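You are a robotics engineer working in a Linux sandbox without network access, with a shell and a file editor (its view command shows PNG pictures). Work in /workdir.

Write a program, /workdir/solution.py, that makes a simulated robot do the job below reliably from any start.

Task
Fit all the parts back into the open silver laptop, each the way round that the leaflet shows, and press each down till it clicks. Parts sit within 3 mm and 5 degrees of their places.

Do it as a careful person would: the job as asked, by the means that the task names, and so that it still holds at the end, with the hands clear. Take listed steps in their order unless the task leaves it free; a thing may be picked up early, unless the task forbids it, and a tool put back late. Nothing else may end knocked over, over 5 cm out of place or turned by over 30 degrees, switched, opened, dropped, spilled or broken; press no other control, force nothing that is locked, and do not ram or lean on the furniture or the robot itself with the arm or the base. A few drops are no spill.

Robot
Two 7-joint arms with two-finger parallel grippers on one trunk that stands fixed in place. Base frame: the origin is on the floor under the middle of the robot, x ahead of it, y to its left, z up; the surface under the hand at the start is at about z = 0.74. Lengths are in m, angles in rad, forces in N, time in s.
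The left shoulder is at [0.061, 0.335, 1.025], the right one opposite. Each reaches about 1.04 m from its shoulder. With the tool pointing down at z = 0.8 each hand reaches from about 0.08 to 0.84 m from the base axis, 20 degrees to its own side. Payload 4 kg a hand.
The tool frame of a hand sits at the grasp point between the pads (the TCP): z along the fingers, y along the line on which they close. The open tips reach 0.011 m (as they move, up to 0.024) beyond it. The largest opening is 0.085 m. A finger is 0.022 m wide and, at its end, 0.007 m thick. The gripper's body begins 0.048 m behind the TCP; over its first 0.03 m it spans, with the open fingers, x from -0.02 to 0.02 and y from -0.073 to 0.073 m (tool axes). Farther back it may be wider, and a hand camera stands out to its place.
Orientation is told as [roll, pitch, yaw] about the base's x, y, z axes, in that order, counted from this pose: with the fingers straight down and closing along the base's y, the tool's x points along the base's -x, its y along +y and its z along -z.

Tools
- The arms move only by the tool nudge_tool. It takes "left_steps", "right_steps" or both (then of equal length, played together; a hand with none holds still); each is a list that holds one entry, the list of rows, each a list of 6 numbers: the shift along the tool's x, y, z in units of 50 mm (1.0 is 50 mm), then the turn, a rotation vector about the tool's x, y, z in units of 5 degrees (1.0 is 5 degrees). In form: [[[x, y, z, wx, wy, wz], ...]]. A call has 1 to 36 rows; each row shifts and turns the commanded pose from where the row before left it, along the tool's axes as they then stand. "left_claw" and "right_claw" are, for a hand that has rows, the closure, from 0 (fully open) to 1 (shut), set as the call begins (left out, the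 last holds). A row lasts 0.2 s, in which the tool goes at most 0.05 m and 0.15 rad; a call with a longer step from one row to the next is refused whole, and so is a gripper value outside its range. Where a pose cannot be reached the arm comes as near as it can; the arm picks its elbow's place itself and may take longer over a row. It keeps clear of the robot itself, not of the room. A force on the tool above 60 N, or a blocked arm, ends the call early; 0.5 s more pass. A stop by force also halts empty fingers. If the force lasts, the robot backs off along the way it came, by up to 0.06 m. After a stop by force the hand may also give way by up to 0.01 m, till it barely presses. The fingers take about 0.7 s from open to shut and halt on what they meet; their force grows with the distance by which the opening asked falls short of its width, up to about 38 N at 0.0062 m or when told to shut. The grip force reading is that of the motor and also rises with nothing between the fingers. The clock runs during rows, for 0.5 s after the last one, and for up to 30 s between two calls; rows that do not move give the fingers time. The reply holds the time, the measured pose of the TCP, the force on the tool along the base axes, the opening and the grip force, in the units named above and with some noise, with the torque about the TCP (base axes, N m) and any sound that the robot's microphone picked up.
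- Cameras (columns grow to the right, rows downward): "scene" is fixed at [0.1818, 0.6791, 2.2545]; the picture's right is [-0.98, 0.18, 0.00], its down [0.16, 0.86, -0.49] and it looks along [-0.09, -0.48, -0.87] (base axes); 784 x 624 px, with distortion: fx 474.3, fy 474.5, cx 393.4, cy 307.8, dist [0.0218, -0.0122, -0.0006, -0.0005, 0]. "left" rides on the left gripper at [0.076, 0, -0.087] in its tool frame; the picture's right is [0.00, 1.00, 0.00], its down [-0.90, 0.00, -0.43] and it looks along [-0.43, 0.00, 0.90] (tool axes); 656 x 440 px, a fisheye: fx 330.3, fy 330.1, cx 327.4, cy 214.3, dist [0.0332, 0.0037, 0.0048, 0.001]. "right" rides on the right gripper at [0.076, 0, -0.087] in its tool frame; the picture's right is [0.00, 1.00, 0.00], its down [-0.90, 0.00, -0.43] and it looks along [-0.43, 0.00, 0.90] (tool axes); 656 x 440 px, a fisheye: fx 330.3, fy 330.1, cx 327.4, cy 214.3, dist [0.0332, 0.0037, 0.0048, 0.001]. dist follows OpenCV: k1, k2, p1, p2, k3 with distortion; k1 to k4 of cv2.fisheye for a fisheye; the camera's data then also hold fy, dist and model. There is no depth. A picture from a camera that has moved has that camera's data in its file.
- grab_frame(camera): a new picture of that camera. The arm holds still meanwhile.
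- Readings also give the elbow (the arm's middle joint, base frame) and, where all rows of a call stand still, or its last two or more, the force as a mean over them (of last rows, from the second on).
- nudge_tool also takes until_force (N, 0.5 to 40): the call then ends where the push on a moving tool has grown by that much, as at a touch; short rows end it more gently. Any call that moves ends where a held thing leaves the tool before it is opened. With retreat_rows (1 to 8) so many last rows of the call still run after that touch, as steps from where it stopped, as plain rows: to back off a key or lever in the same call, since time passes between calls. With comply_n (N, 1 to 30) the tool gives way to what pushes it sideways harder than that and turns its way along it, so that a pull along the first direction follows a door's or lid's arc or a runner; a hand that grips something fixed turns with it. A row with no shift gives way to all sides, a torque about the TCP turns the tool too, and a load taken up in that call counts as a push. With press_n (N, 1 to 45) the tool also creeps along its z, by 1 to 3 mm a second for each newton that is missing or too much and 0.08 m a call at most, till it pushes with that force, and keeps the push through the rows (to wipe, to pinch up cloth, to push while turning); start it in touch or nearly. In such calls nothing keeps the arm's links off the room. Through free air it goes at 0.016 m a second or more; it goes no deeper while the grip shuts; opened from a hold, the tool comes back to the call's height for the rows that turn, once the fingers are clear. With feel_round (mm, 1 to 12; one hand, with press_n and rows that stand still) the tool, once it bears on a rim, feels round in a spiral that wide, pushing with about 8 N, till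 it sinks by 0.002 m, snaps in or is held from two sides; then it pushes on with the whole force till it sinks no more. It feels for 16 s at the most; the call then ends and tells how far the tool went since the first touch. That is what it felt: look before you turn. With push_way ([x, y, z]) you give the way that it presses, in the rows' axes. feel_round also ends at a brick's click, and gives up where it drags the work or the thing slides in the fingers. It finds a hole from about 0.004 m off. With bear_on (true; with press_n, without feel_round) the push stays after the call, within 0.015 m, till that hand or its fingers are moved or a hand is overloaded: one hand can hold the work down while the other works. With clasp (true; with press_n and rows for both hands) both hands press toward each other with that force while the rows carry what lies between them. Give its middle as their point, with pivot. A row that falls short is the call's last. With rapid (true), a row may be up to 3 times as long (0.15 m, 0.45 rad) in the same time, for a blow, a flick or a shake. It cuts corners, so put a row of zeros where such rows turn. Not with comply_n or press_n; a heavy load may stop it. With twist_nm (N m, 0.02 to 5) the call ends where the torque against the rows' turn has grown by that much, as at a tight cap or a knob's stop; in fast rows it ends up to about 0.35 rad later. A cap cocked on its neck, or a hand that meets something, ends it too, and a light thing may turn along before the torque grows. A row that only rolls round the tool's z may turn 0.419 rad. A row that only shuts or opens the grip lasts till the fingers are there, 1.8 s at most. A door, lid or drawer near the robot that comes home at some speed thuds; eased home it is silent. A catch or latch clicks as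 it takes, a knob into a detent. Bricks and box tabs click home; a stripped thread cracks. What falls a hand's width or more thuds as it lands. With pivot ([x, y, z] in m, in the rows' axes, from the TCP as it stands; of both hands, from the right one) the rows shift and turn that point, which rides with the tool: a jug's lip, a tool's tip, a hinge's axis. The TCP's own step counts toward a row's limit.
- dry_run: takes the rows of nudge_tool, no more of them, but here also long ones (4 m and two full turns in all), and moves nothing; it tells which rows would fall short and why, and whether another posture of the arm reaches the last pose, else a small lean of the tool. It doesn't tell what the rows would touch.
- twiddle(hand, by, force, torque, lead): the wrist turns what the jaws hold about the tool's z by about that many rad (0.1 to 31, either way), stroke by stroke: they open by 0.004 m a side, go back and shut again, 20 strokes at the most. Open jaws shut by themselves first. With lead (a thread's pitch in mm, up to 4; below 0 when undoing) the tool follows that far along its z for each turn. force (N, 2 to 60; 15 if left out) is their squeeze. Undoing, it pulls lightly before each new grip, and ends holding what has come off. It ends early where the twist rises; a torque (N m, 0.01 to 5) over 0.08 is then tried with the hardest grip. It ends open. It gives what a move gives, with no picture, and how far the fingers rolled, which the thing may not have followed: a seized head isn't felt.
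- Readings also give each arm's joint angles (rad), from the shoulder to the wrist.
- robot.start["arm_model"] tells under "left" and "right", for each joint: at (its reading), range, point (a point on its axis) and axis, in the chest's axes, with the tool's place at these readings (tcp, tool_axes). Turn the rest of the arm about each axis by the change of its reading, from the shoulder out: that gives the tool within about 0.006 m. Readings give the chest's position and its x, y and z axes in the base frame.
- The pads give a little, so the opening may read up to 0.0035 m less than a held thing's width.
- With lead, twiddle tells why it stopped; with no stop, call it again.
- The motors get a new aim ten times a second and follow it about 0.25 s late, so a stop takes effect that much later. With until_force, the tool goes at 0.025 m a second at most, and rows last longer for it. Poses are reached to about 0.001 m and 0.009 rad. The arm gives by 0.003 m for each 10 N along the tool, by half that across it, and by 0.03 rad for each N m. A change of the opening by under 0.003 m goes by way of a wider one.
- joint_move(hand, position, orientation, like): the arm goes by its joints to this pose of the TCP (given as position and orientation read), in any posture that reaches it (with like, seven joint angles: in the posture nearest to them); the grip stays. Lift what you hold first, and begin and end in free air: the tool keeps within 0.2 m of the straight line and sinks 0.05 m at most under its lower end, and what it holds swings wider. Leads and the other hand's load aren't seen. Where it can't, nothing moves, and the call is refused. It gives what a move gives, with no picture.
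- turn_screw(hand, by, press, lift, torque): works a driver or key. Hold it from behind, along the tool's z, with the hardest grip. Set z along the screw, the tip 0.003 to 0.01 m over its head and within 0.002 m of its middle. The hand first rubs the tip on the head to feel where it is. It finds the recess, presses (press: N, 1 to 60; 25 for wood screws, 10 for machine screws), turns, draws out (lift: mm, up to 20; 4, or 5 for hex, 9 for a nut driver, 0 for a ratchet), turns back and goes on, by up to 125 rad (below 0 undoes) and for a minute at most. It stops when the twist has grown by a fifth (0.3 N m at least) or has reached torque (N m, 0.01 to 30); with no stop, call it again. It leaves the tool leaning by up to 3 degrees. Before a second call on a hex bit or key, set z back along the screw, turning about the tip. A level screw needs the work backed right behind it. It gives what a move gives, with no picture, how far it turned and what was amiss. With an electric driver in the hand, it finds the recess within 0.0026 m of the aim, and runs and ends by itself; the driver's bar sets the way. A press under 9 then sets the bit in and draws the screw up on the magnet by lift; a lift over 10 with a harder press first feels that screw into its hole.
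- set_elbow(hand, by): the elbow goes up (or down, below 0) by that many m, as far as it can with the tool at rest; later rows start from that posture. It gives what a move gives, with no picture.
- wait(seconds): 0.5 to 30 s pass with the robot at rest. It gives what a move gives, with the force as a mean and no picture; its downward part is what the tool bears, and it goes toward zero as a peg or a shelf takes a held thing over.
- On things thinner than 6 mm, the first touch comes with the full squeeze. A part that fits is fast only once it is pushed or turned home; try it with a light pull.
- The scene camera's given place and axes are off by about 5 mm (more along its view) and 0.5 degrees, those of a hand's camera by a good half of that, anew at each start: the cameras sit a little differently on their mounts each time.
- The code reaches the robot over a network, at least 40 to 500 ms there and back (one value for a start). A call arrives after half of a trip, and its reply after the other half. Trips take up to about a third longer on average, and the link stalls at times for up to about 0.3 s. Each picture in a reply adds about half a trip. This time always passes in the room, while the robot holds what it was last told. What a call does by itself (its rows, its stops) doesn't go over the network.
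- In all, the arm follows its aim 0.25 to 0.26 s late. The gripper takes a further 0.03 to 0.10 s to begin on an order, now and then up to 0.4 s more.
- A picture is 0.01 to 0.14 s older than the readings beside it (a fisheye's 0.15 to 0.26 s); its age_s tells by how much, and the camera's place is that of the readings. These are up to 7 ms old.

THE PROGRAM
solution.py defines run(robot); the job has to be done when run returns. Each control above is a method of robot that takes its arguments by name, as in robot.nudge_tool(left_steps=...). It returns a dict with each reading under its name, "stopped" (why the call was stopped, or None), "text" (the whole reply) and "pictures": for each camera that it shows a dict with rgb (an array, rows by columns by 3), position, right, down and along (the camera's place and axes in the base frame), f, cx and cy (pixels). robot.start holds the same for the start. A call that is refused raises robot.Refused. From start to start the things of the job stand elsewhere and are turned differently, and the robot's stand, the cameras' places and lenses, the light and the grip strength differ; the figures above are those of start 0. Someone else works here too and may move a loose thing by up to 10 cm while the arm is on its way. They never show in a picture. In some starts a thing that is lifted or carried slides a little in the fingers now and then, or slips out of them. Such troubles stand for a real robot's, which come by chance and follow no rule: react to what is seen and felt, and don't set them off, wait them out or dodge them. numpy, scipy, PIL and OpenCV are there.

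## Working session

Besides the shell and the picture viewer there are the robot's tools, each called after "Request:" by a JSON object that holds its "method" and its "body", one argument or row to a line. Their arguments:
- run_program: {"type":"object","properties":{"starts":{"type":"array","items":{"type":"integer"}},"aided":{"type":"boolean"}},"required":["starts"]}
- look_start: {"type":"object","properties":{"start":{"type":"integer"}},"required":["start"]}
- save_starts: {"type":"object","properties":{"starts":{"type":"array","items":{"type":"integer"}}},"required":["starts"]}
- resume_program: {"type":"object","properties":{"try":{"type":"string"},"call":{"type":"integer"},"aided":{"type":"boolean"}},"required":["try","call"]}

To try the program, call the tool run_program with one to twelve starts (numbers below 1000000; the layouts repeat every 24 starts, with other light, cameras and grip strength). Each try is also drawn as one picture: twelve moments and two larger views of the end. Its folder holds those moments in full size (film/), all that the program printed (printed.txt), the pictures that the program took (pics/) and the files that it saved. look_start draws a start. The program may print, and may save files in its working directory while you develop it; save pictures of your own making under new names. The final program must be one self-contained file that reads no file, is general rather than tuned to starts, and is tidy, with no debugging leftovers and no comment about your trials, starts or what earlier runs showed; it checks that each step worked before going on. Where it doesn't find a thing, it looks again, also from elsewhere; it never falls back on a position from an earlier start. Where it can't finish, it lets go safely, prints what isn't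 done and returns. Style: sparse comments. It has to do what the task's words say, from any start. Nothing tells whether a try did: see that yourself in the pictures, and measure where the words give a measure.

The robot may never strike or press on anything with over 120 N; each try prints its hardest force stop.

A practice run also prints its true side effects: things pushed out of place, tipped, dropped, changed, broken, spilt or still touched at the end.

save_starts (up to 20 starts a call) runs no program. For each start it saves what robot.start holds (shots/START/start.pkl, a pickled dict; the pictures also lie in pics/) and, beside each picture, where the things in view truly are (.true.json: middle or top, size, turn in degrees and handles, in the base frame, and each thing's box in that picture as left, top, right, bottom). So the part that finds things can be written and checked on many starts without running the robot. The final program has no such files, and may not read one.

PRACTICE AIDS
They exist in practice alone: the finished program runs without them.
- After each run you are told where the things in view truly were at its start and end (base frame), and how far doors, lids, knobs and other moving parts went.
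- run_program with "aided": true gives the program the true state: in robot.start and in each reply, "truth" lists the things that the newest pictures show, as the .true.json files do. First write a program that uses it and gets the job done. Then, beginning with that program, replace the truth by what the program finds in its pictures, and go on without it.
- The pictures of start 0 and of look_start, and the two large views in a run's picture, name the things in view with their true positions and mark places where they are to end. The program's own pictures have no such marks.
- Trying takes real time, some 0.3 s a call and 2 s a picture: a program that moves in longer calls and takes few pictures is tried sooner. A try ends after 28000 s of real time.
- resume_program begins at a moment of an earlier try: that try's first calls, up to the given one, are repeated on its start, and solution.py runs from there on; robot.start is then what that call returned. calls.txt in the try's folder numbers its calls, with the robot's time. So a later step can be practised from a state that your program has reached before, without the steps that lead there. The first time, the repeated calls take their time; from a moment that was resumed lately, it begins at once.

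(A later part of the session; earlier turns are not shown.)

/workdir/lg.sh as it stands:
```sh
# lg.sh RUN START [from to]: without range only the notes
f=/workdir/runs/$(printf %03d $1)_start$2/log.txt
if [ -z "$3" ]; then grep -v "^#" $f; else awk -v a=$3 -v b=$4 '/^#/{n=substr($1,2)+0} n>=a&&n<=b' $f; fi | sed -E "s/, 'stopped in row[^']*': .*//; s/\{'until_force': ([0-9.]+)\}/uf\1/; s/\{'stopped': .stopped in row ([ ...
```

Request:
{"method": "run_program", "body": {
  "starts": [4812,4813,4814,4815,4816,4817,4818,4819,4820,4821,4822,4823]
}}

```text
start 4812: the program ran to its end; ended at 455 s after 201 calls; force stops 0; side effects: none; picture: runs/044_start4812/film.png
truly, at the start (base frame, m): silver laptop middle [0.509, -0.01, 0.75], turned 10.0 degrees; blower fan middle [0.557, 0.192, 0.745], turned -116.0 degrees; copper heat pipe middle [0.688, 0.404, 0.744], turned -2.0 degrees; laptop ram board middle [0.685, -0.277, 0.756], turned -98.0 degrees; wifi module middle [0.772, -0.27, 0.756], turned -98.0 degrees; yellow clock cell middle [0.766, -0.318, 0.757], turned -98.0 degrees; slim disk middle [0.742, -0.165, 0.744], turned -87.0 degrees; blue port board middle [0.676, -0.356, 0.758], turned -98.0 degrees; charging board middle [0.759, -0.368, 0.76], turned -98.0 degrees; flat battery middle [0.868, 0.333, 0.745], turned -110.0 degrees; laptop speaker middle [0.781, 0.277, 0.745], turned 95.0 degrees; laptop speaker middle [0.409, 0.24, 0.745], turned -30.0 degrees; pink parts rest middle [0.718, -0.314, 0.747], turned -98.0 degrees
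truly, at the end (base frame, m): silver laptop middle [0.509, -0.01, 0.75], turned 10.0 degrees; blower fan middle [0.412, -0.104, 0.756], turned 10.0 degrees; copper heat pipe middle [0.431, -0.076, 0.759], turned 10.0 degrees; laptop ram board middle [0.467, 0.009, 0.759], turned 10.0 degrees; wifi module middle [0.565, -0.064, 0.757], turned 9.0 degrees; yellow clock cell middle [0.611, -0.058, 0.756], turned -95.0 degrees; slim disk middle [0.587, 0.011, 0.756], turned 10.0 degrees; blue port board middle [0.664, -0.041, 0.758], turned 9.0 degrees; charging board middle [0.653, 0.035, 0.76], turned 9.0 degrees; flat battery middle [0.496, 0.068, 0.756], turned 10.0 degrees; laptop speaker middle [0.625, 0.097, 0.756], turned 10.0 degrees; laptop speaker middle [0.365, 0.052, 0.756], turned 10.0 degrees; cooler fan middle [0.573, 0.688, 0.753], turned -90.0 degrees; finned heat sink middle [0.593, 0.59, 0.763], turned -90.0 degrees; power module middle [0.593, 0.512, 0.766], turned -90.0 degrees; processor middle [0.653, 0.7, 0.756], turned -90.0 degrees
heat pipe: the fingers did not close on it as they should
All parts have clicked home.

start 4813: the program ran to its end; ended at 487 s after 188 calls; force stops 0; side effects: none; picture: runs/044_start4813/film.png
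truly, at the start (base frame, m): silver laptop middle [0.626, 0.035, 0.75], turned -81.0 degrees; blower fan middle [0.468, 0.3, 0.745], turned -164.0 degrees; copper heat pipe middle [0.648, 0.375, 0.744], turned -93.0 degrees; laptop ram board middle [0.611, -0.243, 0.756], turned -111.0 degrees; wifi module middle [0.697, -0.258, 0.756], turned -111.0 degrees; yellow clock cell middle [0.68, -0.302, 0.757], turned -111.0 degrees; slim disk middle [0.299, -0.104, 0.744], turned 173.0 degrees; blue port board middle [0.584, -0.319, 0.758], turned -111.0 degrees; charging board middle [0.662, -0.349, 0.76], turned -111.0 degrees; flat battery middle [0.844, 0.377, 0.745], turned -56.0 degrees; laptop speaker middle [0.443, 0.381, 0.745], turned -164.0 degrees; laptop speaker middle [0.369, 0.137, 0.745], turned 36.0 degrees; pink parts rest middle [0.635, -0.287, 0.747], turned -111.0 degrees; power module middle [0.543, 0.512, 0.766], turned -90.0 degrees; red ram stick middle [0.685, 0.508, 0.763], turned -90.0 degrees; finned heat sink middle [0.543, 0.59, 0.763], turned -90.0 degrees
truly, at the end (base frame, m): silver laptop middle [0.626, 0.035, 0.75], turned -81.0 degrees; blower fan middle [0.533, 0.134, 0.756], turned -81.0 degrees; copper heat pipe middle [0.561, 0.115, 0.759], turned -81.0 degrees; laptop ram board middle [0.646, 0.077, 0.759], turned -80.0 degrees; wifi module middle [0.572, -0.02, 0.757], turned -81.0 degrees; yellow clock cell middle [0.578, -0.066, 0.756], turned -111.0 degrees; slim disk middle [0.647, -0.042, 0.756], turned -81.0 degrees; blue port board middle [0.594, -0.119, 0.758], turned -81.0 degrees; charging board middle [0.67, -0.109, 0.76], turned -81.0 degrees; flat battery middle [0.704, 0.048, 0.756], turned -81.0 degrees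; laptop speaker middle [0.69, 0.179, 0.756], turned 99.0 degrees; laptop speaker middle [0.732, -0.081, 0.756], turned -81.0 degrees; cooler fan middle [0.523, 0.688, 0.753], turned -90.0 degrees; finned heat sink middle [0.543, 0.59, 0.763], turned -90.0 degrees; power module middle [0.543, 0.512, 0.766], turned -90.0 degrees; processor middle [0.603, 0.7, 0.756], turned -90.0 degrees
All parts have clicked home.

start 4814: the program ran to its end; ended at 463 s after 184 calls; force stops 0; side effects: none; picture: runs/044_start4814/film.png
truly, at the start (base frame, m): silver laptop middle [0.594, -0.088, 0.75], turned 91.0 degrees; blower fan middle [0.487, 0.148, 0.745], turned -140.0 degrees; copper heat pipe middle [0.654, 0.217, 0.744], turned -82.0 degrees; laptop ram board middle [0.547, -0.391, 0.756], turned -59.0 degrees; wifi module middle [0.611, -0.331, 0.756], turned -59.0 degrees; yellow clock cell middle [0.636, -0.372, 0.757], turned -59.0 degrees; slim disk middle [0.796, -0.401, 0.744], turned -67.0 degrees; blue port board middle [0.59, -0.458, 0.758], turned -59.0 degrees; charging board middle [0.662, -0.414, 0.76], turned -59.0 degrees; flat battery middle [0.688, 0.345, 0.745], turned 0.0 degrees; laptop speaker middle [0.781, 0.089, 0.745], turned -100.0 degrees; laptop speaker middle [0.54, 0.289, 0.745], turned -118.0 degrees; pink parts rest middle [0.596, -0.398, 0.747], turned -59.0 degrees; power module middle [0.593, 0.412, 0.766], turned -90.0 degrees
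truly, at the end (base frame, m): silver laptop middle [0.594, -0.088, 0.75], turned 91.0 degrees; blower fan middle [0.671, -0.199, 0.756], turned 91.0 degrees; copper heat pipe middle [0.647, -0.176, 0.759], turned 91.0 degrees; laptop ram board middle [0.568, -0.126, 0.759], turned 90.0 degrees; wifi module middle [0.655, -0.041, 0.757], turned 90.0 degrees; yellow clock cell middle [0.657, 0.005, 0.756], turned -61.0 degrees; slim disk middle [0.585, -0.008, 0.756], turned 91.0 degrees; blue port board middle [0.648, 0.06, 0.758], turned 91.0 degrees; charging board middle [0.572, 0.061, 0.76], turned 91.0 degrees; flat battery middle [0.515, -0.089, 0.756], turned 91.0 degrees; laptop speaker middle [0.506, 0.043, 0.756], turned -89.0 degrees; laptop speaker middle [0.509, -0.221, 0.756], turned -89.0 degrees; cooler fan middle [0.573, 0.588, 0.753], turned -90.0 degrees; finned heat sink middle [0.593, 0.49, 0.763], turned -90.0 degrees; processor middle [0.653, 0.6, 0.756], turned -90.0 degrees; power module middle [0.593, 0.412, 0.766], turned -90.0 degrees
All parts have clicked home.

start 4815: the program ran to its end; ended at 571 s after 213 calls; force stops 0; side effects: none; picture: runs/044_start4815/film.png
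truly, at the start (base frame, m): silver laptop middle [0.636, 0.022, 0.75], turned -86.0 degrees; blower fan middle [0.557, 0.394, 0.745], turned -93.0 degrees; copper heat pipe middle [0.364, 0.097, 0.744], turned -84.0 degrees; laptop ram board middle [0.574, -0.288, 0.756], turned -79.0 degrees; wifi module middle [0.655, -0.254, 0.756], turned -79.0 degrees; yellow clock cell middle [0.664, -0.301, 0.757], turned -79.0 degrees; slim disk middle [0.454, -0.084, 0.744], turned -69.0 degrees; blue port board middle [0.591, -0.366, 0.758], turned -79.0 degrees; charging board middle [0.673, -0.35, 0.76], turned -79.0 degrees; flat battery middle [0.83, 0.266, 0.745], turned 101.0 degrees; laptop speaker middle [0.586, 0.286, 0.745], turned 77.0 degrees; laptop speaker middle [0.482, 0.316, 0.745], turned 109.0 degrees; pink parts rest middle [0.617, -0.312, 0.747], turned -79.0 degrees
truly, at the end (base frame, m): silver laptop middle [0.636, 0.022, 0.75], turned -86.0 degrees; blower fan middle [0.553, 0.129, 0.756], turned -87.0 degrees; copper heat pipe middle [0.579, 0.107, 0.759], turned -87.0 degrees; laptop ram board middle [0.66, 0.061, 0.759], turned -86.0 degrees; wifi module middle [0.577, -0.028, 0.757], turned -86.0 degrees; yellow clock cell middle [0.578, -0.074, 0.756], turned -79.0 degrees; slim disk middle [0.649, -0.058, 0.756], turned -86.0 degrees; blue port board middle [0.59, -0.129, 0.758], turned -87.0 degrees; charging board middle [0.666, -0.126, 0.76], turned -86.0 degrees; flat battery middle [0.715, 0.027, 0.756], turned -87.0 degrees; laptop speaker middle [0.731, -0.105, 0.756], turned -87.0 degrees; laptop speaker middle [0.714, 0.159, 0.756], turned -86.0 degrees; cooler fan middle [0.523, 0.688, 0.753], turned -90.0 degrees; finned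 heat sink middle [0.543, 0.59, 0.763], turned -90.0 degrees; power module middle [0.543, 0.512, 0.766], turned -90.0 degrees; card rack middle [0.623, 0.612, 0.747], turned -90.0 degrees
All parts have clicked home.

start 4816: the program ran to its end; ended at 468 s after 189 calls; force stops 0; side effects: none; picture: runs/044_start4816/film.png
truly, at the start (base frame, m): silver laptop middle [0.552, -0.041, 0.75], turned 7.0 degrees; blower fan middle [0.924, 0.175, 0.745], turned -1.0 degrees; copper heat pipe middle [0.62, 0.216, 0.744], turned 161.0 degrees; laptop ram board middle [0.54, -0.3, 0.756], turned -103.0 degrees; wifi module middle [0.627, -0.301, 0.756], turned -103.0 degrees; yellow clock cell middle [0.617, -0.347, 0.757], turned -103.0 degrees; slim disk middle [0.762, -0.489, 0.744], turned 166.0 degrees; blue port board middle [0.524, -0.378, 0.758], turned -103.0 degrees; charging board middle [0.606, -0.396, 0.76], turned -103.0 degrees; flat battery middle [0.76, 0.216, 0.745], turned -94.0 degrees; laptop speaker middle [0.429, 0.266, 0.745], turned 133.0 degrees; laptop speaker middle [0.451, 0.182, 0.745], turned 6.0 degrees; pink parts rest middle [0.57, -0.339, 0.747], turned -103.0 degrees; black video plug middle [0.625, -0.665, 0.745], turned -90.0 degrees; leaflet middle [0.867, -0.134, 0.873], turned -86.0 degrees
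truly, at the end (base frame, m): silver laptop middle [0.552, -0.041, 0.75], turned 8.0 degrees; blower fan middle [0.451, -0.131, 0.756], turned 7.0 degrees; copper heat pipe middle [0.471, -0.104, 0.759], turned 8.0 degrees; laptop ram board middle [0.511, -0.02, 0.759], turned 8.0 degrees; wifi module middle [0.606, -0.096, 0.757], turned 7.0 degrees; yellow clock cell middle [0.652, -0.092, 0.756], turned -101.0 degrees; slim disk middle [0.63, -0.022, 0.756], turned 8.0 degrees; blue port board middle [0.705, -0.077, 0.758], turned 7.0 degrees; charging board middle [0.697, -0.001, 0.76], turned 7.0 degrees; flat battery middle [0.542, 0.037, 0.756], turned 8.0 degrees; laptop speaker middle [0.41, 0.027, 0.756], turned -172.0 degrees; laptop speaker middle [0.671, 0.062, 0.756], turned 8.0 degrees; cooler fan middle [0.523, 0.588, 0.753], turned -90.0 degrees; finned heat sink middle [0.543, 0.49, 0.763], turned -90.0 degrees; processor middle [0.603, 0.6, 0.756], turned -90.0 degrees; power module middle [0.543, 0.412, 0.766], turned -90.0 degrees
All parts have clicked home.

start 4817: the program ran to its end; ended at 528 s after 197 calls; force stops 0; side effects: none; picture: runs/044_start4817/film.png
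truly, at the start (base frame, m): silver laptop middle [0.521, 0.017, 0.75], turned -163.0 degrees; blower fan middle [0.664, 0.338, 0.745], turned 174.0 degrees; copper heat pipe middle [0.461, 0.297, 0.744], turned -79.0 degrees; laptop ram board middle [0.558, -0.246, 0.756], turned -113.0 degrees; wifi module middle [0.644, -0.263, 0.756], turned -113.0 degrees; yellow clock cell middle [0.625, -0.307, 0.757], turned -113.0 degrees; slim disk middle [0.894, -0.249, 0.744], turned -113.0 degrees; blue port board middle [0.528, -0.32, 0.758], turned -113.0 degrees; charging board middle [0.605, -0.353, 0.76], turned -113.0 degrees; flat battery middle [0.767, 0.423, 0.745], turned -177.0 degrees; laptop speaker middle [0.581, 0.311, 0.745], turned -58.0 degrees; laptop speaker middle [0.596, 0.23, 0.745], turned -122.0 degrees; pink parts rest middle [0.58, -0.29, 0.747], turned -113.0 degrees
truly, at the end (base frame, m): silver laptop middle [0.521, 0.017, 0.75], turned -163.0 degrees; blower fan middle [0.605, 0.123, 0.756], turned -163.0 degrees; copper heat pipe middle [0.59, 0.093, 0.759], turned -162.0 degrees; laptop ram board middle [0.565, 0.004, 0.759], turned -162.0 degrees; wifi module middle [0.459, 0.063, 0.757], turned -163.0 degrees; yellow clock cell middle [0.414, 0.051, 0.756], turned -113.0 degrees; slim disk middle [0.447, -0.014, 0.756], turned -163.0 degrees; blue port board middle [0.364, 0.026, 0.758], turned -162.0 degrees; charging board middle [0.385, -0.047, 0.76], turned -162.0 degrees; flat battery middle [0.545, -0.058, 0.756], turned -162.0 degrees; laptop speaker middle [0.421, -0.104, 0.756], turned 18.0 degrees; laptop speaker middle [0.673, -0.025, 0.756], turned 18.0 degrees; cooler fan middle [0.573, 0.688, 0.753], turned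 -90.0 degrees; finned heat sink middle [0.593, 0.59, 0.763], turned -90.0 degrees; power module middle [0.593, 0.512, 0.766], turned -90.0 degrees; processor middle [0.653, 0.7, 0.756], turned -90.0 degrees
All parts have clicked home.

start 4818: the program ran to its end; ended at 592 s after 262 calls; force stops 0; side effects: none; picture: runs/044_start4818/film.png
truly, at the start (base frame, m): silver laptop middle [0.564, 0.023, 0.75], turned 176.0 degrees; blower fan middle [0.579, 0.226, 0.745], turned -86.0 degrees; copper heat pipe middle [0.603, 0.394, 0.744], turned -73.0 degrees; laptop ram board middle [0.448, -0.229, 0.756], turned -56.0 degrees; wifi module middle [0.51, -0.166, 0.756], turned -56.0 degrees; yellow clock cell middle [0.536, -0.206, 0.757], turned -56.0 degrees; slim disk middle [0.767, -0.235, 0.744], turned -24.0 degrees; blue port board middle [0.494, -0.294, 0.758], turned -56.0 degrees; charging board middle [0.564, -0.248, 0.76], turned -56.0 degrees; flat battery middle [0.742, 0.391, 0.745], turned -86.0 degrees; laptop speaker middle [0.447, 0.286, 0.745], turned 61.0 degrees; laptop speaker middle [0.855, 0.372, 0.745], turned 147.0 degrees; pink parts rest middle [0.498, -0.234, 0.747], turned -56.0 degrees; black video plug middle [0.625, -0.515, 0.745], turned -90.0 degrees; power module middle [0.543, 0.562, 0.766], turned -90.0 degrees
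truly, at the end (base frame, m): silver laptop middle [0.564, 0.023, 0.75], turned 176.0 degrees; blower fan middle [0.681, 0.09, 0.756], turned 176.0 degrees; copper heat pipe middle [0.656, 0.068, 0.759], turned 176.0 degrees; laptop ram board middle [0.6, -0.006, 0.759], turned 176.0 degrees; wifi module middle [0.523, 0.088, 0.757], turned 176.0 degrees; yellow clock cell middle [0.477, 0.094, 0.756], turned -56.0 degrees; slim disk middle [0.484, 0.021, 0.756], turned 176.0 degrees; blue port board middle [0.422, 0.09, 0.758], turned 176.0 degrees; charging board middle [0.414, 0.015, 0.76], turned 176.0 degrees; flat battery middle [0.558, -0.056, 0.756], turned 176.0 degrees; laptop speaker middle [0.426, -0.053, 0.756], turned 176.0 degrees; laptop speaker middle [0.689, -0.073, 0.756], turned -5.0 degrees; finned heat sink middle [0.543, 0.64, 0.763], turned -90.0 degrees; power module middle [0.543, 0.562, 0.766], turned -90.0 degrees; cooler fan middle [0.523, 0.738, 0.753], turned -90.0 degrees; processor middle [0.603, 0.75, 0.756], turned -90.0 degrees
port board: stopped in row 10 (right hand): the held thing left the tool; the commanded pose is now the measured one
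port board: the fingers met something on the way down
port board: the fingers met something on the way down
speaker: the fingers did not close on it as they should
speaker: stopped in row 9 (right hand): the held thing left the tool; the commanded pose is now the measured one
All parts have clicked home.

start 4819: the program ran to its end; ended at 594 s after 249 calls; force stops 0; side effects: none; picture: runs/044_start4819/film.png
truly, at the start (base frame, m): silver laptop middle [0.552, -0.069, 0.75], turned 177.0 degrees; blower fan middle [0.46, 0.14, 0.745], turned 105.0 degrees; copper heat pipe middle [0.588, 0.187, 0.744], turned 177.0 degrees; laptop ram board middle [0.481, -0.294, 0.756], turned -103.0 degrees; wifi module middle [0.569, -0.296, 0.756], turned -103.0 degrees; yellow clock cell middle [0.558, -0.343, 0.757], turned -103.0 degrees; slim disk middle [0.717, -0.34, 0.744], turned 29.0 degrees; blue port board middle [0.465, -0.372, 0.758], turned -103.0 degrees; charging board middle [0.546, -0.391, 0.76], turned -103.0 degrees; flat battery middle [0.81, 0.328, 0.745], turned -88.0 degrees; laptop speaker middle [0.667, 0.408, 0.745], turned 7.0 degrees; laptop speaker middle [0.484, 0.332, 0.745], turned -179.0 degrees; pink parts rest middle [0.511, -0.334, 0.747], turned -103.0 degrees
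truly, at the end (base frame, m): silver laptop middle [0.551, -0.069, 0.75], turned 177.0 degrees; blower fan middle [0.667, 0.001, 0.756], turned 177.0 degrees; copper heat pipe middle [0.642, -0.022, 0.759], turned 177.0 degrees; laptop ram board middle [0.588, -0.097, 0.759], turned 178.0 degrees; wifi module middle [0.508, -0.005, 0.757], turned 177.0 degrees; yellow clock cell middle [0.462, -0.001, 0.756], turned -105.0 degrees; slim disk middle [0.471, -0.074, 0.756], turned 177.0 degrees; blue port board middle [0.407, -0.007, 0.758], turned 177.0 degrees; charging board middle [0.402, -0.082, 0.76], turned 178.0 degrees; flat battery middle [0.548, -0.148, 0.756], turned 177.0 degrees; laptop speaker middle [0.416, -0.149, 0.756], turned 177.0 degrees; cooler fan middle [0.523, 0.638, 0.753], turned -90.0 degrees; finned heat sink middle [0.543, 0.54, 0.763], turned -90.0 degrees; power module middle [0.543, 0.462, 0.766], turned -90.0 degrees; processor middle [0.603, 0.65, 0.756], turned -90.0 degrees; card rack middle [0.623, 0.562, 0.747], turned -90.0 degrees
disk: stopped in row 10 (right hand): the held thing left the tool; the commanded pose is now the measured one
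disk: stopped in row 9 (right hand): the held thing left the tool; the commanded pose is now the measured one
speaker: the fingers did not close on it as they should
All parts have clicked home.

start 4820: the program ran to its end; ended at 437 s after 187 calls; force stops 0; side effects: none; picture: runs/044_start4820/film.png
truly, at the start (base frame, m): silver laptop middle [0.503, 0.036, 0.75], turned -83.0 degrees; blower fan middle [0.434, 0.408, 0.745], turned -175.0 degrees; copper heat pipe middle [0.64, 0.334, 0.744], turned -96.0 degrees; laptop ram board middle [0.521, -0.288, 0.756], turned -72.0 degrees; wifi module middle [0.596, -0.244, 0.756], turned -72.0 degrees; yellow clock cell middle [0.612, -0.289, 0.757], turned -72.0 degrees; slim disk middle [0.869, -0.328, 0.744], turned 28.0 degrees; blue port board middle [0.548, -0.363, 0.758], turned -72.0 degrees; charging board middle [0.627, -0.337, 0.76], turned -72.0 degrees; flat battery middle [0.748, 0.34, 0.745], turned -94.0 degrees; laptop speaker middle [0.894, 0.28, 0.745], turned 130.0 degrees; laptop speaker middle [0.439, 0.291, 0.745], turned -39.0 degrees; pink parts rest middle [0.567, -0.306, 0.747], turned -72.0 degrees
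truly, at the end (base frame, m): silver laptop middle [0.502, 0.037, 0.75], turned -83.0 degrees; blower fan middle [0.413, 0.138, 0.756], turned -83.0 degrees; copper heat pipe middle [0.44, 0.118, 0.759], turned -83.0 degrees; laptop ram board middle [0.524, 0.078, 0.759], turned -83.0 degrees; wifi module middle [0.447, -0.017, 0.757], turned -83.0 degrees; yellow clock cell middle [0.45, -0.063, 0.756], turned -72.0 degrees; slim disk middle [0.52, -0.042, 0.756], turned -83.0 degrees; blue port board middle [0.465, -0.116, 0.758], turned -83.0 degrees; charging board middle [0.541, -0.109, 0.76], turned -83.0 degrees; flat battery middle [0.581, 0.046, 0.756], turned -83.0 degrees; laptop speaker middle [0.604, -0.084, 0.756], turned 97.0 degrees; laptop speaker middle [0.571, 0.178, 0.756], turned 97.0 degrees; cooler fan middle [0.523, 0.688, 0.753], turned -90.0 degrees; finned heat sink middle [0.543, 0.59, 0.763], turned -90.0 degrees; power module middle [0.543, 0.512, 0.766], turned -90.0 degrees; processor middle [0.603, 0.7, 0.756], turned -90.0 degrees
All parts have clicked home.

start 4821: the program ran to its end; ended at 513 s after 198 calls; force stops 0; side effects: none; picture: runs/044_start4821/film.png
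truly, at the start (base frame, m): silver laptop middle [0.585, -0.028, 0.75], turned -89.0 degrees; blower fan middle [0.812, 0.262, 0.745], turned -8.0 degrees; copper heat pipe middle [0.627, 0.303, 0.744], turned -103.0 degrees; laptop ram board middle [0.527, -0.303, 0.756], turned -110.0 degrees; wifi module middle [0.614, -0.316, 0.756], turned -110.0 degrees; yellow clock cell middle [0.598, -0.361, 0.757], turned -110.0 degrees; slim disk middle [0.726, -0.406, 0.744], turned 55.0 degrees; blue port board middle [0.502, -0.379, 0.758], turned -110.0 degrees; charging board middle [0.58, -0.408, 0.76], turned -110.0 degrees; flat battery middle [0.447, 0.304, 0.745], turned 1.0 degrees; laptop speaker middle [0.376, -0.037, 0.745], turned 122.0 degrees; laptop speaker middle [0.558, 0.179, 0.745], turned -160.0 degrees; pink parts rest middle [0.552, -0.347, 0.747], turned -110.0 degrees; power module middle [0.543, 0.462, 0.766], turned -90.0 degrees; leaflet middle [0.874, -0.017, 0.873], turned -85.0 degrees; red ram stick middle [0.685, 0.458, 0.763], turned -90.0 degrees
truly, at the end (base frame, m): silver laptop middle [0.586, -0.028, 0.75], turned -89.0 degrees; blower fan middle [0.507, 0.082, 0.756], turned -89.0 degrees; copper heat pipe middle [0.532, 0.059, 0.759], turned -89.0 degrees; laptop ram board middle [0.611, 0.01, 0.759], turned -89.0 degrees; wifi module middle [0.525, -0.075, 0.757], turned -88.0 degrees; yellow clock cell middle [0.524, -0.121, 0.756], turned -111.0 degrees; slim disk middle [0.595, -0.108, 0.756], turned -89.0 degrees; blue port board middle [0.533, -0.176, 0.758], turned -89.0 degrees; charging board middle [0.609, -0.177, 0.76], turned -89.0 degrees; flat battery middle [0.665, -0.027, 0.756], turned -89.0 degrees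; laptop speaker middle [0.674, -0.158, 0.756], turned 91.0 degrees; cooler fan middle [0.523, 0.638, 0.753], turned -90.0 degrees; finned heat sink middle [0.543, 0.54, 0.763], turned -90.0 degrees; power module middle [0.543, 0.462, 0.766], turned -90.0 degrees; processor middle [0.603, 0.65, 0.756], turned -90.0 degrees; black video plug middle [0.625, -0.615, 0.745], turned -90.0 degrees
battery: stopped in row 5 (left hand): the held thing left the tool; the commanded pose is now the measured one
All parts have clicked home.

start 4822: the program ran to its end; ended at 522 s after 224 calls; force stops 0; side effects: none; picture: runs/044_start4822/film.png
truly, at the start (base frame, m): silver laptop middle [0.636, -0.1, 0.75], turned 0.0 degrees; blower fan middle [0.43, 0.172, 0.745], turned -62.0 degrees; copper heat pipe middle [0.628, 0.206, 0.744], turned -85.0 degrees; laptop ram board middle [0.556, -0.389, 0.756], turned -64.0 degrees; wifi module middle [0.625, -0.336, 0.756], turned -64.0 degrees; yellow clock cell middle [0.646, -0.379, 0.757], turned -64.0 degrees; slim disk middle [0.781, -0.306, 0.744], turned -80.0 degrees; blue port board middle [0.592, -0.461, 0.758], turned -64.0 degrees; charging board middle [0.668, -0.424, 0.76], turned -64.0 degrees; flat battery middle [0.792, 0.257, 0.745], turned -87.0 degrees; laptop speaker middle [0.579, 0.096, 0.745], turned 10.0 degrees; laptop speaker middle [0.621, 0.325, 0.745], turned 80.0 degrees; pink parts rest middle [0.604, -0.402, 0.747], turned -64.0 degrees
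truly, at the end (base frame, m): silver laptop middle [0.636, -0.1, 0.75], turned 0.0 degrees; blower fan middle [0.525, -0.176, 0.756], turned 1.0 degrees; copper heat pipe middle [0.548, -0.152, 0.759], turned 0.0 degrees; laptop ram board middle [0.598, -0.074, 0.759], turned 0.0 degrees; wifi module middle [0.683, -0.161, 0.757], turned 0.0 degrees; yellow clock cell middle [0.729, -0.163, 0.756], turned -64.0 degrees; slim disk middle [0.716, -0.091, 0.756], turned 0.0 degrees; blue port board middle [0.784, -0.155, 0.758], turned 0.0 degrees; charging board middle [0.785, -0.079, 0.76], turned 0.0 degrees; flat battery middle [0.636, -0.021, 0.756], turned 0.0 degrees; laptop speaker middle [0.768, -0.013, 0.756], turned 0.0 degrees; laptop speaker middle [0.504, -0.014, 0.756], turned -180.0 degrees; cooler fan middle [0.573, 0.588, 0.753], turned -90.0 degrees; finned heat sink middle [0.593, 0.49, 0.763], turned -90.0 degrees; processor middle [0.653, 0.6, 0.756], turned -90.0 degrees; power module middle [0.593, 0.412, 0.766], turned -90.0 degrees
port board: it slipped out of the fingers
disk: it slipped out of the fingers
battery: it slipped out of the fingers
All parts have clicked home.

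start 4823: the program ran to its end; ended at 502 s after 208 calls; force stops 0; side effects: none; picture: runs/044_start4823/film.png
truly, at the start (base frame, m): silver laptop middle [0.512, 0.079, 0.75], turned 25.0 degrees; blower fan middle [0.576, 0.36, 0.745], turned 76.0 degrees; copper heat pipe middle [0.689, 0.392, 0.744], turned -90.0 degrees; laptop ram board middle [0.57, -0.188, 0.756], turned -91.0 degrees; wifi module middle [0.656, -0.172, 0.756], turned -91.0 degrees; yellow clock cell middle [0.656, -0.22, 0.757], turned -91.0 degrees; slim disk middle [0.785, -0.29, 0.744], turned -161.0 degrees; blue port board middle [0.571, -0.268, 0.758], turned -91.0 degrees; charging board middle [0.655, -0.27, 0.76], turned -91.0 degrees; flat battery middle [0.861, 0.353, 0.745], turned 15.0 degrees; laptop speaker middle [0.548, 0.461, 0.745], turned 8.0 degrees; laptop speaker middle [0.487, 0.35, 0.745], turned -178.0 degrees; pink parts rest middle [0.608, -0.221, 0.747], turned -91.0 degrees
truly, at the end (base frame, m): silver laptop middle [0.512, 0.079, 0.75], turned 25.0 degrees; blower fan middle [0.442, -0.037, 0.756], turned 25.0 degrees; copper heat pipe middle [0.453, -0.006, 0.759], turned 25.0 degrees; laptop ram board middle [0.466, 0.086, 0.759], turned 25.0 degrees; wifi module middle [0.58, 0.042, 0.757], turned 25.0 degrees; yellow clock cell middle [0.622, 0.06, 0.756], turned -90.0 degrees; slim disk middle [0.581, 0.12, 0.756], turned 25.0 degrees; blue port board middle [0.669, 0.09, 0.758], turned 25.0 degrees; charging board middle [0.639, 0.16, 0.76], turned 25.0 degrees; flat battery middle [0.479, 0.15, 0.756], turned 25.0 degrees; laptop speaker middle [0.595, 0.212, 0.756], turned 25.0 degrees; laptop speaker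 middle [0.356, 0.101, 0.756], turned -155.0 degrees; finned heat sink middle [0.593, 0.64, 0.763], turned -90.0 degrees; power module middle [0.593, 0.562, 0.766], turned -90.0 degrees; cooler fan middle [0.573, 0.738, 0.753], turned -90.0 degrees; processor middle [0.653, 0.75, 0.756], turned -90.0 degrees
All parts have clicked home.
```

```bash
cd /workdir && ls && ls dev && W=150 J=1 sh lg.sh 44 4822 | head -150
```

```text
dev
lg.sh
mk.sh
pics
rs.sh
runs
shots
solution.py
start0
t.py
tl.py
tl.txt
avg.py
ba.py
bak1
bak2
bak3
bak4
base0.py
cal20.pkl
cal7.pkl
cam.py
dbg1.py
dbg2.py
dragtest.py
drop.py
drop2.py
e1.py
e2.py
e3.py
e4.py
e5.py
ed.py
edge.py
flip.py
gap.py
geo.py
gstat.py
hand.py
lap_sweep.npz
lapcams.pkl
lib.py
lost.py
lstat.py
mkres.py
mounts.pkl
ostat.py
ov.py
over1.py
over2.py
p0_head.py
p1_shapes.py
p2_models.py
p3_vision.py
p4_arm.py
p5_scene.py
p6_plan.py
p7_job.py
plan2.py
plansim.py
pv.py
ramstat.py
ramx.py
rec.py
refine.py
res.py
short.py
st.py
t1.py
t10.py
t11.py
t12.py
t13.py
t14.py
t15.py
t16.py
t17.py
t18.py
t19.py
t2.py
t20.py
t21.py
t22.py
t23.py
t3.py
t4.py
t5.py
t6.py
t7.py
t8.py
t9.py
wall.py
x1.py
x2.py
  fit_laptop 0.94 (638.2 -101.9 740 0.2)
  fit_laptop 0.89 (635.9 -96.9 740 0.3)
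  calibrate right [1.2,-0.7,-3.7,2.3,0.1,1.6] [0.99 0.94 0.89] (636 -99.9 740 0.2)
  fit_laptop 0.92 (637.2 -100.5 740 0.2)
  calibrate left [-0.9,1.5,-2.2,0.3,-1.9,-1.6] [0.98 0.94 0.92] (636 -99.8 740 0.2)
  see fan r=0.42 1.00 (429.4 171.6 740 -62.1) 
  see heat pipe r=0.42 1.03 (627.2 204.7 740 -84.6) 
  see ram board r=0.42 0.95 (554.9 -389.4 754 -64.6) 
  see clock cell r=0.42 0.98 (645.3 -379.8 754 0) 
  see wifi module r=0.42 0.79 (624.6 -336.2 754 -63) 
  see charging board r=0.42 0.91 (666.5 -424.5 754 -63.7) 
  see port board r=0.42 0.77 (591 -460.7 754 -65.3) 
  see disk r=0.42 0.95 (779.2 -306.1 740 -79.6) 
  see speaker r=0.42 0.92 (620.7 323.8 740 79.3) 
  see speaker r=0.42 0.89 (578.3 95.4 740 9.7) 
  see battery r=0.42 0.99 (791.4 255.7 740 -87.1) 
  prepare leaflet (851.3 -84.6 740 -1.3)
  == fan insert right cost 0.7 w=56 frame (0 0 23.7 -90) to (524.3 -176.2 750.7 0.2)
  see fan r=0.02 0.96 (429.6 171.9 740 -62.1) 
  grasp w=0.0559 (0 -0.6 23.5 -90)
  check_hold 0.98 0.98 (-0.1 -1 24 -89.9) -> (524.2 -175.8 791.8 -0.1) 
  fit_laptop 0.88 (636.2 -100.2 740 0.2)
  lower clicks 1 (0.1 0.6 1.1 0 0.1 0.2)
  install fan done at call 37 t=134.6
  == heat pipe insert left cost 0.6 w=8 frame (0 34 26.9 180) to (547.9 -152.5 754.6 0.2)
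  see heat pipe r=0.02 1.01 (627.5 205.7 740 -84.8) 
  grasp w=0.0079 (-0.8 34 26.7 180)
  check_hold 0.95 0.95 (-0.2 34.1 26.5 -179.9) -> (547.6 -151 790.9 0) 
  fit_laptop 0.97 (636.2 -100.1 740 0.2)
  lower clicks 0 (0.5 0.3 1.3 -0.2 -0.1 -0.2)
  press True
  install heat pipe done at call 54 t=172.7
  == ram board insert right cost 1.2 w=30 frame (0 0 20.8 0) to (598.1 -74.2 756.8 0.2)
  see ram board r=0.02 0.94 (555.3 -389.4 754 -64.7) 
  grasp w=0.0301 (0.1 0 20.8 0)
  check_hold 0.98 0.98 (0 0 20.7 0) -> (598 -75.5 796.8 0.2 0 0.2) 
  fit_laptop 0.89 (636.1 -100 740 0.2)
  lower clicks 1 (-0.2 0.5 3.4 0.2 -0.1 0)
  press True
  install ram board done at call 72 t=212.9
  == clock cell insert right cost 0.7 w=20.4 frame (0 0 25.2 -90) to (728.3 -163.7 752.8 0.2)
  see clock cell r=0.02 0.88 (646 -379.4 754 60) 
  grasp w=0.0206 (0 -0.1 24.9 -90)
  check_hold 0.99 0.99 (0 0.3 24.9 -90) -> (726.1 -163.8 791.6 0.4) 
  fit_laptop 0.88 (636.3 -100.3 740 0.2)
  lower clicks 2 (0 -0.5 2.4 0.2)
  press True
  install clock cell done at call 90 t=246.3
  == wifi module insert right cost 0.6 w=27 frame (0 0 20.4 -90) to (682.5 -162.1 754.6 0.2)
  see wifi module r=0.02 0.89 (625.2 -336.1 754 -64.2) 
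  grasp w=0.0268 (0 -1.1 20.5 -90)
  check_hold 0.98 0.98 (-0.3 -0.4 20.4 -90.1) -> (684.8 -161.9 793.1 -0.1 0.2 0) 
  fit_laptop 0.92 (636.3 -100 740 0.2)
  lower clicks 3 (0 0.5 5.3 -0.1 0.1 0.2)
  press True
  install wifi module done at call 104 t=272.2
  == charging board insert right cost 4.9 w=13.2 frame (1.8 0 31.1 0 12 180) to (785.2 -79.5 753.6 0.2)
  see charging board r=0.02 0.86 (667.5 -424.4 754 -64.4) 
  grasp w=0.0131 (1.8 0 31.5 0 12 180)
  check_hold 0.92 0.92 (2.5 0 31.5 0 12 -180) -> (783.4 -80.8 793.8 0.3 0 0.1) 
  fit_laptop 0.97 (635.8 -99.4 740 0.1)
  lower clicks 5 (-0.1 0.2 0.6 -0.1)
  install charging board done at call 114 t=294.3
  == port board insert right cost 3.5 w=36 frame (5.1 0 27.3 0 8 180) to (782.9 -155.1 753.6 0.1)
  see port board r=0.02 0.76 (591.9 -460.5 754 -64.5) 
  grasp w=0.0361 (5.2 0 27.3 0 8 180)
  !! advance it slipped out of the fingers
  see port board r=0.28 0.74 (595.2 -463.7 754 -64.7) 
  recognise_wrong_side 0.72 (766.6 -324.4 755.9 3.3 -3.7 12.5)
  == port board insert right cost 6.5 w=36 frame (5.1 0 27.3 0 8 180) to (782.9 -155.1 753.6 0.1)
  see port board r=0.02 0.82 (594.9 -463.3 754 -64.7) 
  recognise_wrong_side 0.00 False
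  grasp w=0.0361 (5.9 0 27.6 0 8 180)
  check_hold 0.86 0.86 (6.1 0 27.5 0 8 -180) -> (782.7 -153.6 791.2 0.1 -0.2 -0.2) 
  fit_laptop 0.98 (635.9 -99.6 740 0.1)
  lower clicks 6 (0 0.5 -0.7 0.2 0.1 -0.1)
  install port board done at call 139 t=338.6
  == disk insert right cost 1.3 w=54 frame (-0.5 0 23.4 0 4 180) to (715.9 -91.4 751.5 0.1)
  see disk r=0.02 1.00 (780.4 -306 740 -79.5) 
  grasp w=0.0539 (0.2 0 24 0 4 180)
  check_hold 0.86 0.86 (2 0.3 24.8 0 1.7 -179.5) -> (716.5 -90.6 793.6 0.1 -2.5 -0.4) 
  fit_laptop 0.95 (636.2 -99.8 740 0.2)
  !! lower it slipped out of the fingers
  see disk r=0.28 0.87 (717 -91.6 755.1 0 -1.9 0.1) 
  == disk insert right cost 3.2 w=54 frame (0 0 22.7 180) to (716.1 -91.5 751.5 0.2)
  see disk r=0.02 0.84 (716.8 -91.7 754.5 -0.3 -0.5 0.2) 
  triangulate 0.90 (716.2 -91.6 753.1 0.3)
  press True
  install disk done at call 160 t=375.2
  == speaker insert left cost 0.6 w=22 frame (0 0 26.6 0) to (503.8 -14.3 750.6 -179.8)
  see speaker r=0.02 0.96 (621.1 324.9 740 79.9) 
  grasp w=0.022 (1 0 26.9 0)
  check_hold 1.00 1.00 (0 0 26.9 0) -> (505 -11.8 790.6 -0.1 -0.2 -179.8) 
  fit_laptop 0.94 (636.1 -100 740 0.2)
  lower clicks 1 (-0.5 -0.2 2.2 -0.1 -0.2 -0.1)
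  press True
  install speaker done at call 175 t=410.4
  == speaker insert right cost 2.7 w=22 frame (-2.3 0 28.4 0 12 180) to (767.8 -13.5 750.6 0.2)
  see speaker r=0.02 0.91 (578.8 96 740 9.9) 
  grasp w=0.022 (-2 0 28.4 0 12 180)
  check_hold 0.98 0.98 (-2 0 28.5 0 12 -179.9) -> (767.9 -13.5 793.9 -0.1 0.1 0) 
  fit_laptop 1.00 (636 -99.8 740 0.2)
  lower clicks 8 (0.3 0.3 0.6 0.2 0.2 -0.2)
  install speaker done at call 187 t=440.4
  == battery insert left cost 4.3 w=46 frame (-0.6 0 25.8 0 4 180) to (635.7 -20.8 750.6 0.2)
  see battery r=0.02 0.93 (792 257.1 740 -87.2) 
  grasp w=0.0465 (0.1 0 24.1 0 4 180)
  !! advance it slipped out of the fingers
  see battery r=0.28 0.95 (791.6 257.1 740 -86.7) 
  == battery insert left cost 7.2 w=46 frame (-0.6 0 25.8 0 4 180) to (635.7 -20.8 750.6 0.2)
  see battery r=0.02 0.94 (790.8 256.9 740 -86.7) 
  grasp w=0.0458 (-0.4 0 25.6 0 4 180)
  check_hold 0.88 0.88 (0 0.2 25.4 0 4 -180) -> (635.9 -20.8 792.2 0.2 0 0.1) 
  fit_laptop 0.86 (636.2 -99.7 740 0.3)
  lower clicks 3 (-0.3 0.3 1.1 0.8 0 0.3)
  install battery done at call 216 t=496.8
  fit_laptop 0.91 (636.2 -99.8 740 0.3)
  fit_laptop 0.91 (636.2 -99.8 740 0.3)
  inspect 0.96/0.3 0.97/0.3 0.88/0.4 0.87/0.3 0.91/0.3 0.83/0.8 0.81/0.8 0.95/0.1 0.93/0.5 0.92/0.5 0.93/0.3
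```

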